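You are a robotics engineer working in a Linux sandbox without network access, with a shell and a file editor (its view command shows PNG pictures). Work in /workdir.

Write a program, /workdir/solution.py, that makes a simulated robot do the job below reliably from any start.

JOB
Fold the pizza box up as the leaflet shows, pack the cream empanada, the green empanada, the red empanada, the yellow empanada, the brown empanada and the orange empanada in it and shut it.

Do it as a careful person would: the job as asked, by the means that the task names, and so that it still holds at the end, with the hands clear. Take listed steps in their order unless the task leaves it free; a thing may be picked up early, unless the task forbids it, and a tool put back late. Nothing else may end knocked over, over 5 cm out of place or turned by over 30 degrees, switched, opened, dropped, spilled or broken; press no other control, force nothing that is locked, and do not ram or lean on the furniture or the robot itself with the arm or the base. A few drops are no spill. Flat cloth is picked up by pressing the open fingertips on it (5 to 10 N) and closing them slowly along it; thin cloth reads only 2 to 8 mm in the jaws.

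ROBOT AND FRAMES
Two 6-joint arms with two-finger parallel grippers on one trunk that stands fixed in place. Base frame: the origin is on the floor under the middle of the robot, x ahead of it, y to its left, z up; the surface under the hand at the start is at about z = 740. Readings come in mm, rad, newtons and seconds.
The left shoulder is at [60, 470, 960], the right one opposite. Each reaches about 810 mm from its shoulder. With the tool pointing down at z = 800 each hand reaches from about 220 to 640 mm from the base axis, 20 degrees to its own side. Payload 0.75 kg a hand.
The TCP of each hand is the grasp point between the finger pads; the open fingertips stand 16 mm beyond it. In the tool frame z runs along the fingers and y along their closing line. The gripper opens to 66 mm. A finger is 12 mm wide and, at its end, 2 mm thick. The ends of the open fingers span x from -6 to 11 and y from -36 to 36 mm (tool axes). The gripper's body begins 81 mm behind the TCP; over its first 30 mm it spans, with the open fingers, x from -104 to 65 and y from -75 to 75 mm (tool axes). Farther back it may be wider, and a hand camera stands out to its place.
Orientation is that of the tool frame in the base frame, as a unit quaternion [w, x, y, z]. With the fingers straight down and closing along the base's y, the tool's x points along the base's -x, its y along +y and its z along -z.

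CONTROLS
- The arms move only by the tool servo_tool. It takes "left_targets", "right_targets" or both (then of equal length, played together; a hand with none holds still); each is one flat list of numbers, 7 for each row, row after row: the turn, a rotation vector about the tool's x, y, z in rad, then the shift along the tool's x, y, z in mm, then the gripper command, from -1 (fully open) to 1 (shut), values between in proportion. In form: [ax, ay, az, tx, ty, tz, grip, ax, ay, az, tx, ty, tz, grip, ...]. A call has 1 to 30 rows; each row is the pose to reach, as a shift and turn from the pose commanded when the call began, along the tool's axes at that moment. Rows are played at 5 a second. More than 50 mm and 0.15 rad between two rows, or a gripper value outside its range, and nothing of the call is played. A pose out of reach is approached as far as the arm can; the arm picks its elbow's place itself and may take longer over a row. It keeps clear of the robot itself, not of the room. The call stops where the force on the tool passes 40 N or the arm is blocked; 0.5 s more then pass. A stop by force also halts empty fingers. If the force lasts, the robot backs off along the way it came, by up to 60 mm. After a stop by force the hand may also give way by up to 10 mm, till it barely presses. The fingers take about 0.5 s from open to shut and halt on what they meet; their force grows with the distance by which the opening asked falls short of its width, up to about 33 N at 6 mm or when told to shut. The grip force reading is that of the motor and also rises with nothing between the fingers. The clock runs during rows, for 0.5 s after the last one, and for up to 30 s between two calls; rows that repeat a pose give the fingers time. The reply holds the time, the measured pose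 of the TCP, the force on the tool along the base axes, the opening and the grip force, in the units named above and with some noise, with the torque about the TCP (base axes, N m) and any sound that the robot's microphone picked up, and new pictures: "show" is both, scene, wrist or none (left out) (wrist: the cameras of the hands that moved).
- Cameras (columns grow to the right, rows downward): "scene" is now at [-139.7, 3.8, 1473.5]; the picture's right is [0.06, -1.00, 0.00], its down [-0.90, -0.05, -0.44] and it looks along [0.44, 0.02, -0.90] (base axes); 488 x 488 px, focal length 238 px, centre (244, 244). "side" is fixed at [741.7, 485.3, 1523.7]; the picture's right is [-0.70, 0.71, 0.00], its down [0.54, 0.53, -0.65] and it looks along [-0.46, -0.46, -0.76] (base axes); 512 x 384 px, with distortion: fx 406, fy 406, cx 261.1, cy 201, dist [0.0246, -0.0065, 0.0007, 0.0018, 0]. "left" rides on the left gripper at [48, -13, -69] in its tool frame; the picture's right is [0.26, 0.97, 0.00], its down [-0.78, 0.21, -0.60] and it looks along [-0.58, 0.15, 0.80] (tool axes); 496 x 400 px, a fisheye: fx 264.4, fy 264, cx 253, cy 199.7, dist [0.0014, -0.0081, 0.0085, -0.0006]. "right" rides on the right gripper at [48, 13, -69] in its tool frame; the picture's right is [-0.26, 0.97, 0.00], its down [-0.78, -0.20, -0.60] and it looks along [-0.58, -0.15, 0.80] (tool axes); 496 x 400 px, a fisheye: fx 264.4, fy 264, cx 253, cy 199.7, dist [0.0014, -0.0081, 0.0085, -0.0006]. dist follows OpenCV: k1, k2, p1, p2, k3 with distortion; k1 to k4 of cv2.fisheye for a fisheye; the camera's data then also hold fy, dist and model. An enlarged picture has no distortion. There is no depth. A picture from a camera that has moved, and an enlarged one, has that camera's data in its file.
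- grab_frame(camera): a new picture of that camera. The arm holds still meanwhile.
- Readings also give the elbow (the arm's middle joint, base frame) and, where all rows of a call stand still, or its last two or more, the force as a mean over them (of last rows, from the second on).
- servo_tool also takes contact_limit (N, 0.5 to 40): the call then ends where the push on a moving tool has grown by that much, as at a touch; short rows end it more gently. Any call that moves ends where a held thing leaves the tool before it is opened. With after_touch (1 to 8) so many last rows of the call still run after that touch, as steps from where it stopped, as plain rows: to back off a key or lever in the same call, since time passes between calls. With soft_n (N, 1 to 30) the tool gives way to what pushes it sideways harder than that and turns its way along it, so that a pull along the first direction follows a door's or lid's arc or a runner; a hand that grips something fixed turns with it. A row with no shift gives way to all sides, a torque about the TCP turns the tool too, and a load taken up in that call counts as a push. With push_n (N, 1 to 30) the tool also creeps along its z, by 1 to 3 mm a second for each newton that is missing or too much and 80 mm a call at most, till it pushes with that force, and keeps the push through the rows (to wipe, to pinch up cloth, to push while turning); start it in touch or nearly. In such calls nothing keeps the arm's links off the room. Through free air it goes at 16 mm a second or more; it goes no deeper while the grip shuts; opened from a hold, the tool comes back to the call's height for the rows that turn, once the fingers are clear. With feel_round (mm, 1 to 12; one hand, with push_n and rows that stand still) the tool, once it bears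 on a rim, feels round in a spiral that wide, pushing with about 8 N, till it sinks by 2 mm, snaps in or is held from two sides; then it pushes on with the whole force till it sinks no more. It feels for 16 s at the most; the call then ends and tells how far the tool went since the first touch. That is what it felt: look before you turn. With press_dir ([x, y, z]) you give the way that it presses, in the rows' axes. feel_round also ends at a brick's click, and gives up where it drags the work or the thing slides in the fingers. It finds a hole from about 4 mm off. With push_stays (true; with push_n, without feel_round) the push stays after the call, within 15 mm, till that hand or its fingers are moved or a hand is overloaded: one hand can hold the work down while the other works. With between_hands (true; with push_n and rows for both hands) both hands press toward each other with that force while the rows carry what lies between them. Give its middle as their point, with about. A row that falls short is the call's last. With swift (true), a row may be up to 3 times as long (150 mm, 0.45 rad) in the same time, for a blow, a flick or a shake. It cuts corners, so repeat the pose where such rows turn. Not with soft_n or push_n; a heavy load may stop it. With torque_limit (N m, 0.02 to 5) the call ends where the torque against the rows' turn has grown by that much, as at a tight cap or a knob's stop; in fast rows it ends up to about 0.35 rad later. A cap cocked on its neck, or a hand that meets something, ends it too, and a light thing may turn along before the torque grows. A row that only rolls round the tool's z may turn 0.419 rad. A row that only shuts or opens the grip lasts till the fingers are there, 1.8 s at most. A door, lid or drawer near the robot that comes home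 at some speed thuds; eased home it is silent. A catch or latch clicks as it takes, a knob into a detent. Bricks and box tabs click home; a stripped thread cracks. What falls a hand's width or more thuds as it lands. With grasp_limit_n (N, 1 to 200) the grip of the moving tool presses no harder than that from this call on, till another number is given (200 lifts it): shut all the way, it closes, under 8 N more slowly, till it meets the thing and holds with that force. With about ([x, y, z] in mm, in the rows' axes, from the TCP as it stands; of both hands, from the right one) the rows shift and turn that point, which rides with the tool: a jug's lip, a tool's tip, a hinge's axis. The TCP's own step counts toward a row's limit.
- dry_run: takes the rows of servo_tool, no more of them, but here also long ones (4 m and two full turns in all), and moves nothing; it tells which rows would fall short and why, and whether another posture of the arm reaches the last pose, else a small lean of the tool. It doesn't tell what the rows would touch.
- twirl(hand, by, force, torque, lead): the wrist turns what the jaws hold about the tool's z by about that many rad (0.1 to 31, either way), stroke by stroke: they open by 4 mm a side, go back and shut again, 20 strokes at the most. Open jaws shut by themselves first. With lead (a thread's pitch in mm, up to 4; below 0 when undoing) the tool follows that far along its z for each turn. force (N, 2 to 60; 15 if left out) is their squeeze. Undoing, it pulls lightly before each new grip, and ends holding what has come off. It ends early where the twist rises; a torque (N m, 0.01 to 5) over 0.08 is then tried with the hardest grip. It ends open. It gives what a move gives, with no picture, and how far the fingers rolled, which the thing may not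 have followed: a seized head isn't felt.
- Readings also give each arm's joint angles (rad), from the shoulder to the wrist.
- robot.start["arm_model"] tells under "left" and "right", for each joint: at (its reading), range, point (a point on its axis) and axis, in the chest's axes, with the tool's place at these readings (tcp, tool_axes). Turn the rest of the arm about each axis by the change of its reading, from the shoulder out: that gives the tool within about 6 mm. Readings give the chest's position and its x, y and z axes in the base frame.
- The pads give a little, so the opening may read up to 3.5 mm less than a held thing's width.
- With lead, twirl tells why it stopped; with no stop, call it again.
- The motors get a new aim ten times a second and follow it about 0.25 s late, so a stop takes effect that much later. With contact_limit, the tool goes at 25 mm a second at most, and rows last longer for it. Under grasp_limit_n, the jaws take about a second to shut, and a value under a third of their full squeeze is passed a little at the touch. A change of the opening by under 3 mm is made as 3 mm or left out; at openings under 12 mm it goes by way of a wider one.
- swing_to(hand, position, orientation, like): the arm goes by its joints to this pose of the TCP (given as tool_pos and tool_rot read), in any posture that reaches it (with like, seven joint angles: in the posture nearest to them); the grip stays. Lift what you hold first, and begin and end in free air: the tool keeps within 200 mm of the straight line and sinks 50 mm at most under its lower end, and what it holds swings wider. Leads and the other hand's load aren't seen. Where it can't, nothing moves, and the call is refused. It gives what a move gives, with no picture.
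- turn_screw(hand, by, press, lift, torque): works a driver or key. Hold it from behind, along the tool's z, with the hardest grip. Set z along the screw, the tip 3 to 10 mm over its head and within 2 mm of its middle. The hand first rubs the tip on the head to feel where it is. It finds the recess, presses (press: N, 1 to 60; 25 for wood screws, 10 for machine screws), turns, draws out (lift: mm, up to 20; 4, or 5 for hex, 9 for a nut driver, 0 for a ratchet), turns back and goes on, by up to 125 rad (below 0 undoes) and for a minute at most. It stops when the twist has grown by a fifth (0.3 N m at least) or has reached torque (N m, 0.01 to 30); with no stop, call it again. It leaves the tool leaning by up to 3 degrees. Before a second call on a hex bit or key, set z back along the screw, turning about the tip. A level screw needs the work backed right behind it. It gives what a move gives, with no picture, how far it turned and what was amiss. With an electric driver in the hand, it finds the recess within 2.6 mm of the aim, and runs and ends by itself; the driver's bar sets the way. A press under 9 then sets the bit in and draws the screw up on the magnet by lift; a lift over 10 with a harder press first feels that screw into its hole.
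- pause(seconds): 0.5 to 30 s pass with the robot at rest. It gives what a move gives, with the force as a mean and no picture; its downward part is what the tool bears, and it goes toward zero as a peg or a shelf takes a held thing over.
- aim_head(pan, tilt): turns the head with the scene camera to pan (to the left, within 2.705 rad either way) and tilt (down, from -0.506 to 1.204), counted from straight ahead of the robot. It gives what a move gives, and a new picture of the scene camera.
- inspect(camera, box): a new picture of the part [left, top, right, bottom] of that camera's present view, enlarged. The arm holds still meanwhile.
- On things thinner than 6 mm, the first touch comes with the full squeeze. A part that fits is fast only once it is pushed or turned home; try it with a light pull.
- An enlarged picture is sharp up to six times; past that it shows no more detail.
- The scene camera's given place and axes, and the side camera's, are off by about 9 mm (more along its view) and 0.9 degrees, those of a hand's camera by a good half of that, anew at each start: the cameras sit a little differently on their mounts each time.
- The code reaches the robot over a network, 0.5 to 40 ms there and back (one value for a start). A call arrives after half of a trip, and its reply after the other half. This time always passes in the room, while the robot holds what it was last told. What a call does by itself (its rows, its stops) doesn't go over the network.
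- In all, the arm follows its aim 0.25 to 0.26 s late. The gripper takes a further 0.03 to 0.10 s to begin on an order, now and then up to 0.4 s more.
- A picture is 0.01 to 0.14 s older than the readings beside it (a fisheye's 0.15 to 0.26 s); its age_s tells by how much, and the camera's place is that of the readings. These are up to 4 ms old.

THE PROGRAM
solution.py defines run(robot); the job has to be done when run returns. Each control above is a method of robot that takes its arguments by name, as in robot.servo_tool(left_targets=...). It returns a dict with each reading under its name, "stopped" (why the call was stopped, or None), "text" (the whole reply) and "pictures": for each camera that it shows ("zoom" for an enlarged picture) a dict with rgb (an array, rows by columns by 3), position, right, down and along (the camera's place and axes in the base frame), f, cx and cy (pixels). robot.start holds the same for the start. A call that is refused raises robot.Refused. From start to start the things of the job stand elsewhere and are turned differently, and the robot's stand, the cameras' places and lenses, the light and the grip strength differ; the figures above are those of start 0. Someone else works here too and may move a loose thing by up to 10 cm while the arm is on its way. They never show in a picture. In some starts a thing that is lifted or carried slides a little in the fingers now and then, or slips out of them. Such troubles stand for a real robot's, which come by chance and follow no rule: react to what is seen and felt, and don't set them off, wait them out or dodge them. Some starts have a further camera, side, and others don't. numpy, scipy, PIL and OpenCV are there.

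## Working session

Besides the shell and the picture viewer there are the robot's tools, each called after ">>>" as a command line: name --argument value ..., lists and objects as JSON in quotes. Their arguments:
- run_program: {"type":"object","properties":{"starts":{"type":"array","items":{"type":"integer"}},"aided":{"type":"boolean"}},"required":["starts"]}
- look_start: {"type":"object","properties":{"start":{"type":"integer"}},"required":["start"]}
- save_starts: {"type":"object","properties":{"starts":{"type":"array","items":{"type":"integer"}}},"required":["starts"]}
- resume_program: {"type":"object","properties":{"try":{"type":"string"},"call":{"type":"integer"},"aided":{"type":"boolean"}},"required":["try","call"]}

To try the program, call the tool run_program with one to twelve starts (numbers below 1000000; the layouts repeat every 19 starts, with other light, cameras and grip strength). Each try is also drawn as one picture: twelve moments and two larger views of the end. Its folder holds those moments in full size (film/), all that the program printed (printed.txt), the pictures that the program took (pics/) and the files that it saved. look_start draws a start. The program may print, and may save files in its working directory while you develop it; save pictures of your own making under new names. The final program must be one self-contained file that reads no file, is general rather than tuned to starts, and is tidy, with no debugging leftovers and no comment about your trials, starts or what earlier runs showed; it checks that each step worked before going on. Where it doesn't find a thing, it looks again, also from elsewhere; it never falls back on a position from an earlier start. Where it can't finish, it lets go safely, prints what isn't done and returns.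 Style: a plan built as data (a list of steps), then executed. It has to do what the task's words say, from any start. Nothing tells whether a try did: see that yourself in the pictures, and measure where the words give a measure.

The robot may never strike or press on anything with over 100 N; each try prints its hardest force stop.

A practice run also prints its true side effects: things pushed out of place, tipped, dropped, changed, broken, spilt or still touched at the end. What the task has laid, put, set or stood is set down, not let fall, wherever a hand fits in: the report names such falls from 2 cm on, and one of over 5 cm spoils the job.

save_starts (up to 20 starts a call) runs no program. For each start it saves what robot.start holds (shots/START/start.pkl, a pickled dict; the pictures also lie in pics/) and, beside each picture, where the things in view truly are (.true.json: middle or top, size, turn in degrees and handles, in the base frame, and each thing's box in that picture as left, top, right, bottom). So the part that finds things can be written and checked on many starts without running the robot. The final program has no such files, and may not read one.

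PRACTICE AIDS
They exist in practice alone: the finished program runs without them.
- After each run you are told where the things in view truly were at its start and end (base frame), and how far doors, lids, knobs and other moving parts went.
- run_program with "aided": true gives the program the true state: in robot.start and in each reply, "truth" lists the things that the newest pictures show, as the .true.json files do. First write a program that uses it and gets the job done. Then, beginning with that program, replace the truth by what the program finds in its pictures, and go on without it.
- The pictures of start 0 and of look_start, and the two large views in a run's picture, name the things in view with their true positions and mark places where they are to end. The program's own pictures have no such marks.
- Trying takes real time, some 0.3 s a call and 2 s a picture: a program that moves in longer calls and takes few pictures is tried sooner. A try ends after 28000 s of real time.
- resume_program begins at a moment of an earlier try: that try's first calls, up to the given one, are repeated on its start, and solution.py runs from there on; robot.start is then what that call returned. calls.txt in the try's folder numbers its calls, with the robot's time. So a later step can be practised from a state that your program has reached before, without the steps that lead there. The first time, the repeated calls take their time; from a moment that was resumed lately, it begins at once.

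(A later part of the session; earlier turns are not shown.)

View /workdir/tmp/m.png

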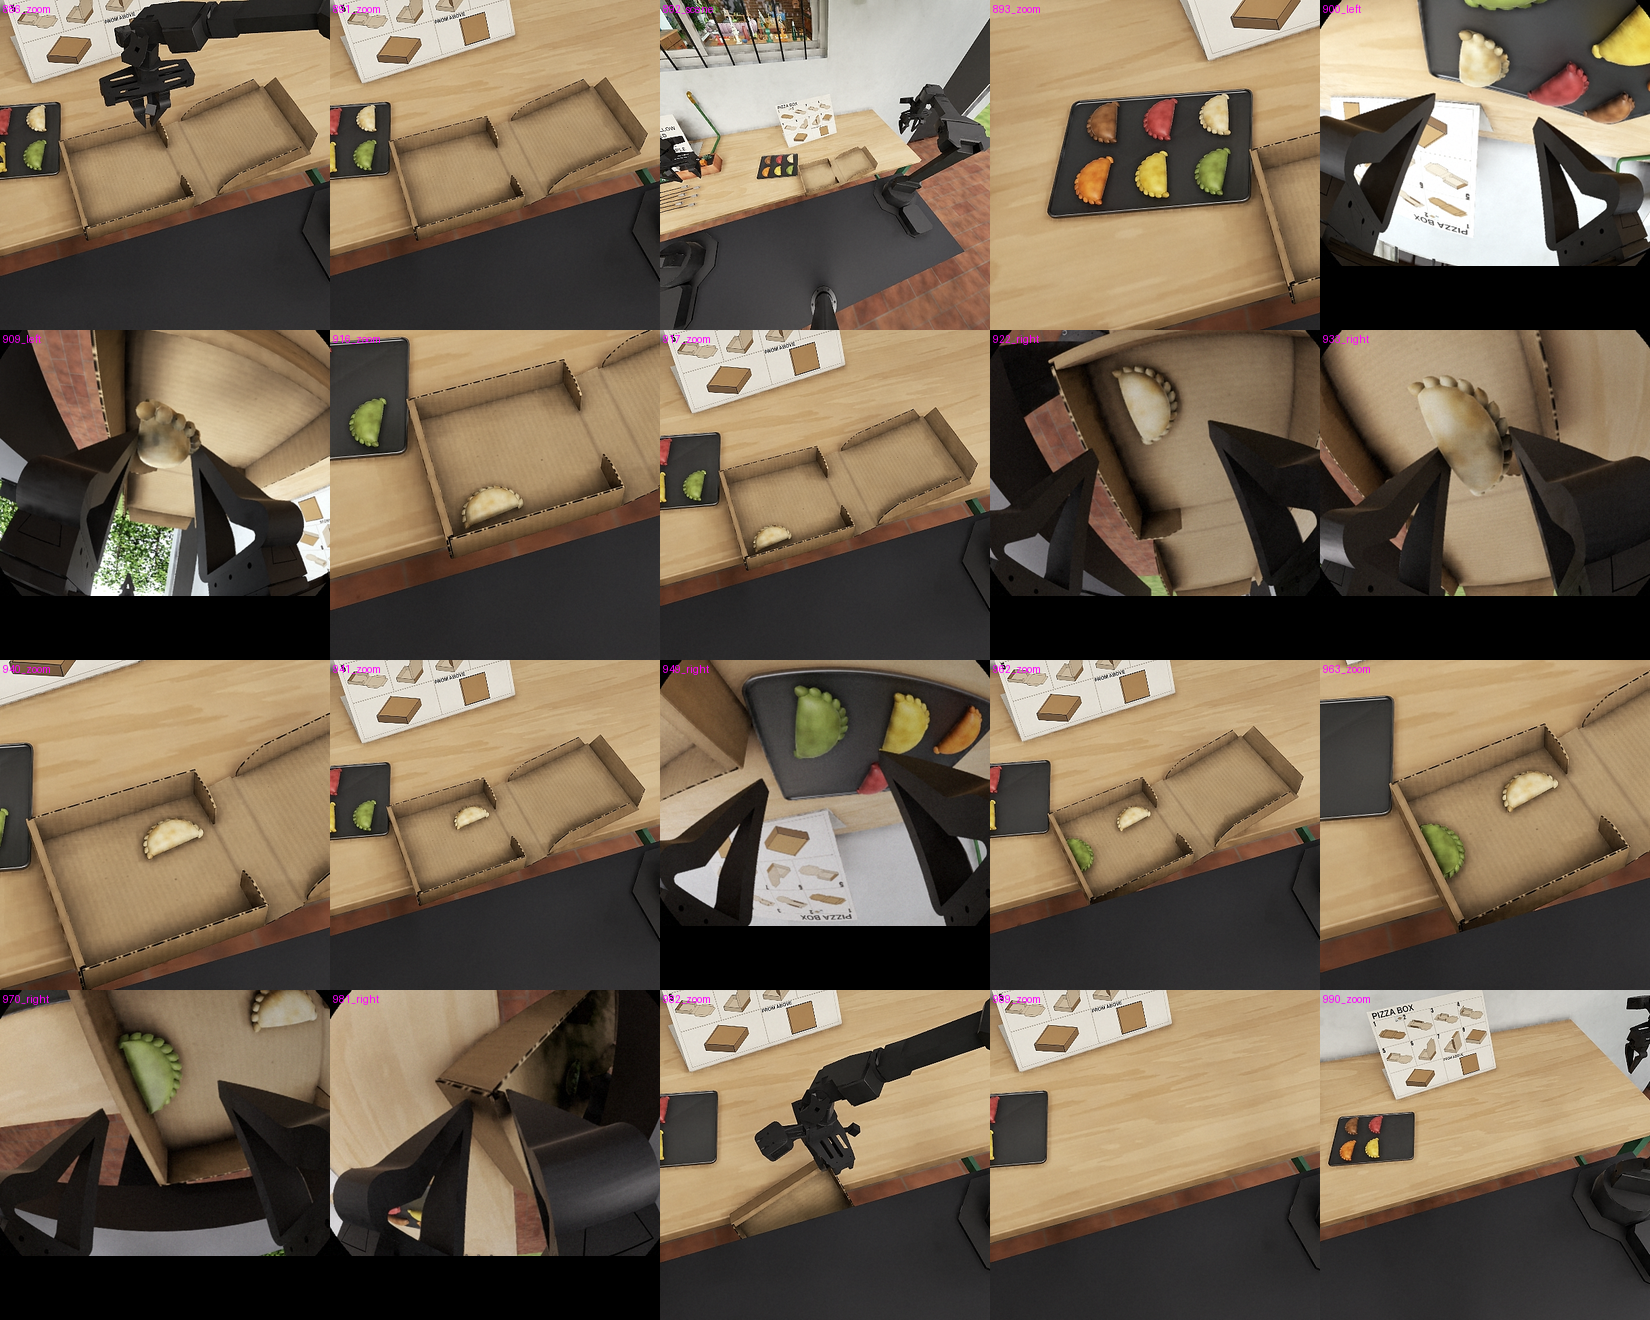

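```bash
cd /workdir; grep -n "class Table" -A60 src/b_see.py; grep -n "PLATFORM_X" src/*.py | cut -c1-200
```

```text
263:class Table:
264-    """A map of the bare table top."""
265-
266-    CORNER, CELL, NEAR_STRIP, RIGHT_STRIP = vec(0, -1200), 5, 290, -620
267-
268-    def __init__(self, view, known):
269-        places = grid(np.arange(0, 1000, self.CELL), np.arange(-1200, 700, self.CELL), TABLE)
270-        tones, on_card = view.sample(blurred(view.tones, .7) + 9, places), norm(places - known) < 90
271-        light, red, yellow = np.moveaxis(tones - np.median(tones[on_card], 0), -1, 0)
272-        wood = (light > -.3) & (np.abs(red - .3 * yellow + .04) < .1) & (np.abs(yellow) < .2)
273-        parts = cv2.connectedComponents(cv2.morphologyEx(cv2.medianBlur(wood.astype(np.uint8), 5), cv2.MORPH_OPEN, disc(21)))[1]
274-        bare = (cv2.dilate((parts == np.bincount(parts[on_card]).argmax()).astype(np.uint8), disc(5)) > 0) & (wood | (parts > 0))
275-        self.maps = [self.CELL * (distance_transform_edt(part) - distance_transform_edt(~part))
276-                     for part in (bare, bare | (places[..., 0] < self.NEAR_STRIP) | (places[..., 1] < self.RIGHT_STRIP))]
277-
278-    def room(self, points, overhang=False):
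279-        """How far these points are from other things and from the table's edges, but for the near and the right one if they may overhang."""
280-        return map_coordinates(self.maps[overhang], np.moveaxis((points[..., :2] - self.CORNER) / self.CELL, -1, 0), order=1, mode='nearest')
src/a_arm.py:55:        return ((x > PLATFORM_X) | (z > PLATFORM_Z)).all()
src/a_arm.py:104:PLATFORM_X, PLATFORM_Z = 185, 865
src/c_box.py:70:            if above.p[0] > PLATFORM_X and arm.ease([above])[0] > .12:
src/c_box.py:86:                            for yaw in range(-turned, turned + 1, 12)), key=lambda fit: (fit.c[0] > PLATFORM_X, fit.merit()))
src/c_box.py:194:                 PLATFORM_X + spare - placed(places, need.left + vec(-78, 120))[..., 0].min(1)]
src/c_box.py:203:    lacks = [3 - box.table.room(rim, True), (PLATFORM_X + 5 - rim[..., 0]) - 999 * (outline[:, 2] < 15),
```

```bash
cd /workdir; python3 dev/m.py 168_start259 3 560 970_ 981_ 982_; sed -n 880,927p runs/168_start259/calls.txt | tr '\n' ';'; echo; for s in 247 248 249 253 255 259 260 261 262 263 264 265; do echo -n "$s: "; ls -d runs/*start$s runs/*start${s}_* 2>/dev/null | tr '\n' ' '; cmp -s runs/168_start$s/solution.py solution.py && echo -n "same-file "; echo "printed=$(wc -c < runs/168_start$s/printed.txt)"; done; ls runs | tail -3; grep -nE "open\(|pickle|truth|DEV|imwrite|np\.load|\.save\(|print\(" solution.py; grep -nE "^(import|from)" solution.py; grep -n "#" solution.py | cut -c1-170; python3 -m py_compile solution.py && wc -l solution.py
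```

```text
/workdir/runs/168_start259 3
880 1381.5 s servo_tool;881 1381.5 s inspect;882 1381.5 s inspect;883 1382.4 s inspect;884 1382.5 s inspect;885 1386.9 s swing_to;886 1387.7 s servo_tool;887 1388.6 s servo_tool;888 1389.7 s pause;889 1389.7 s grab_frame;890 1391.7 s servo_tool;891 1392.4 s servo_tool;892 1393.4 s servo_tool;893 1394.3 s servo_tool;894 1395.2 s servo_tool;895 1399.7 s servo_tool;896 1401.8 s servo_tool;897 1405.8 s servo_tool;898 1408.3 s servo_tool;899 1409.5 s servo_tool;900 1411.7 s swing_to;901 1412.4 s servo_tool;902 1412.4 s inspect;903 1413.4 s inspect;904 1413.5 s inspect;905 1413.5 s inspect;906 1417.0 s swing_to;907 1417.7 s servo_tool;908 1419.0 s servo_tool;909 1420.2 s pause;910 1420.2 s grab_frame;911 1422.1 s servo_tool;912 1422.9 s servo_tool;913 1423.8 s servo_tool;914 1424.7 s servo_tool;915 1425.7 s servo_tool;916 1426.6 s servo_tool;917 1449.0 s servo_tool;918 1451.0 s servo_tool;919 1455.9 s servo_tool;920 1457.0 s pause;921 1457.0 s grab_frame;922 1457.7 s inspect;923 1460.8 s servo_tool;924 1463.3 s servo_tool;925 1464.3 s servo_tool;926 1466.6 s swing_to;927 1467.4 s servo_tool;
247: runs/168_start247 same-file printed=0
248: runs/168_start248 same-file printed=0
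249: runs/168_start249 same-file printed=0
253: runs/168_start253 same-file printed=0
255: runs/168_start255 same-file printed=0
259: runs/168_start259 same-file printed=236
260: runs/168_start260 same-file printed=0
261: runs/168_start261 same-file printed=0
262: runs/168_start262 same-file printed=0
263: runs/168_start263 same-file printed=0
264: runs/168_start264 same-file printed=0
265: runs/168_start265 same-file printed=0
168_start263
168_start264
168_start265
2034:            print(f'Stopped, because {reason}. Not done: ' + '; '.join(step.name for step in PLAN[number:]) + '.')
1:import collections
2:import contextlib
3:import functools
4:import itertools
5:import re
7:import cv2
8:import numpy as np
9:from scipy.ndimage import distance_transform_edt, map_coordinates
10:from scipy.spatial.transform import Rotation
12:# ---------------------------------------------------------------- geometry (mm, degrees)
91:# ---------------------------------------------------------------- arms
94:SPRING = vec(68, 330, 190, 70, 80, 25)              # N m per rad
95:STICK = vec(3.7, 11.3, 9.5, 5, 3, 8) / 1000         # rad that a joint lags by its friction
96:SAG = vec(0, 36, 20, 50, 45, 0) / 1000              # rad per metre of lever under the hand's weight
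98:# how far the six joints' readings, the scene camera's place and aim and the hand camera's aim may be off, and a single look
355:# ---------------------------------------------------------------- the blank: origin on its floor, y toward the front wall
357:# name: parent, a point of the crease, the way out from the crease, outline
429:# ---------------------------------------------------------------- pictures
636:# ---------------------------------------------------------------- the box as it is known
801:# ---------------------------------------------------------------- sliding the box to where a step has room and reach
803:# Places on the blank: to which the right hand must get, where the left one works, into which the work shoves the card,
804:# and under which there must be table. stretch is what each mm of the left arm's stretching counts, and nearest is how
805:# close to its shoulder the right hand can work.
944:# ---------------------------------------------------------------- raising a flap that lies on the table
946:# name: the crease, the panel whose edge the finger works on, and a point of that edge
1158:# ---------------------------------------------------------------- turning an ear in
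1239:# ---------------------------------------------------------------- rolling the front wall over
1474:# ---------------------------------------------------------------- the back wall and the lid
1476:TUCKED, HOME = 7, 1.5                               # degrees that the lid may gape with its flap in, and when shut
1590:    # back wall, lid, how far along the lid the fingertip bears, the hand's lean, the opening
1703:# ---------------------------------------------------------------- packing
1708:# the hand's lean along the empanada, its cant toward the crimp, its skew and its cant in the box, the plainest first
1963:# ---------------------------------------------------------------- the plan
2038 solution.py
```

View /workdir/tmp/m.png

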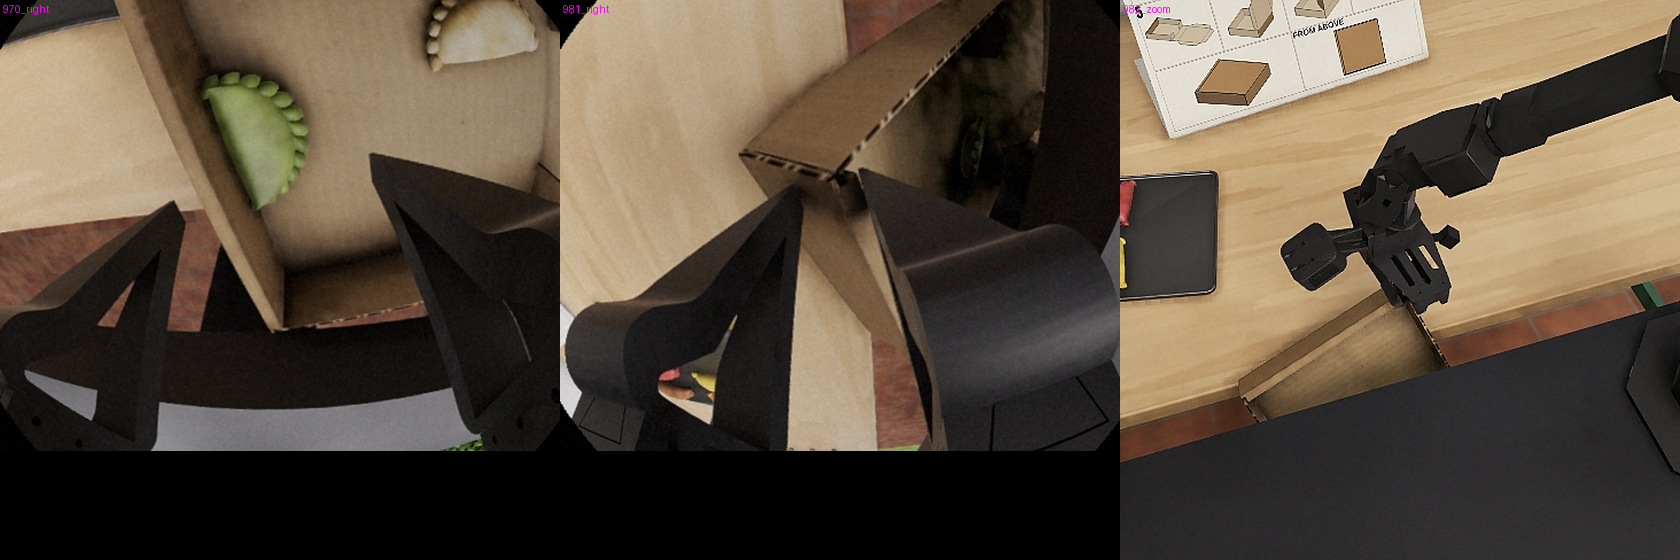

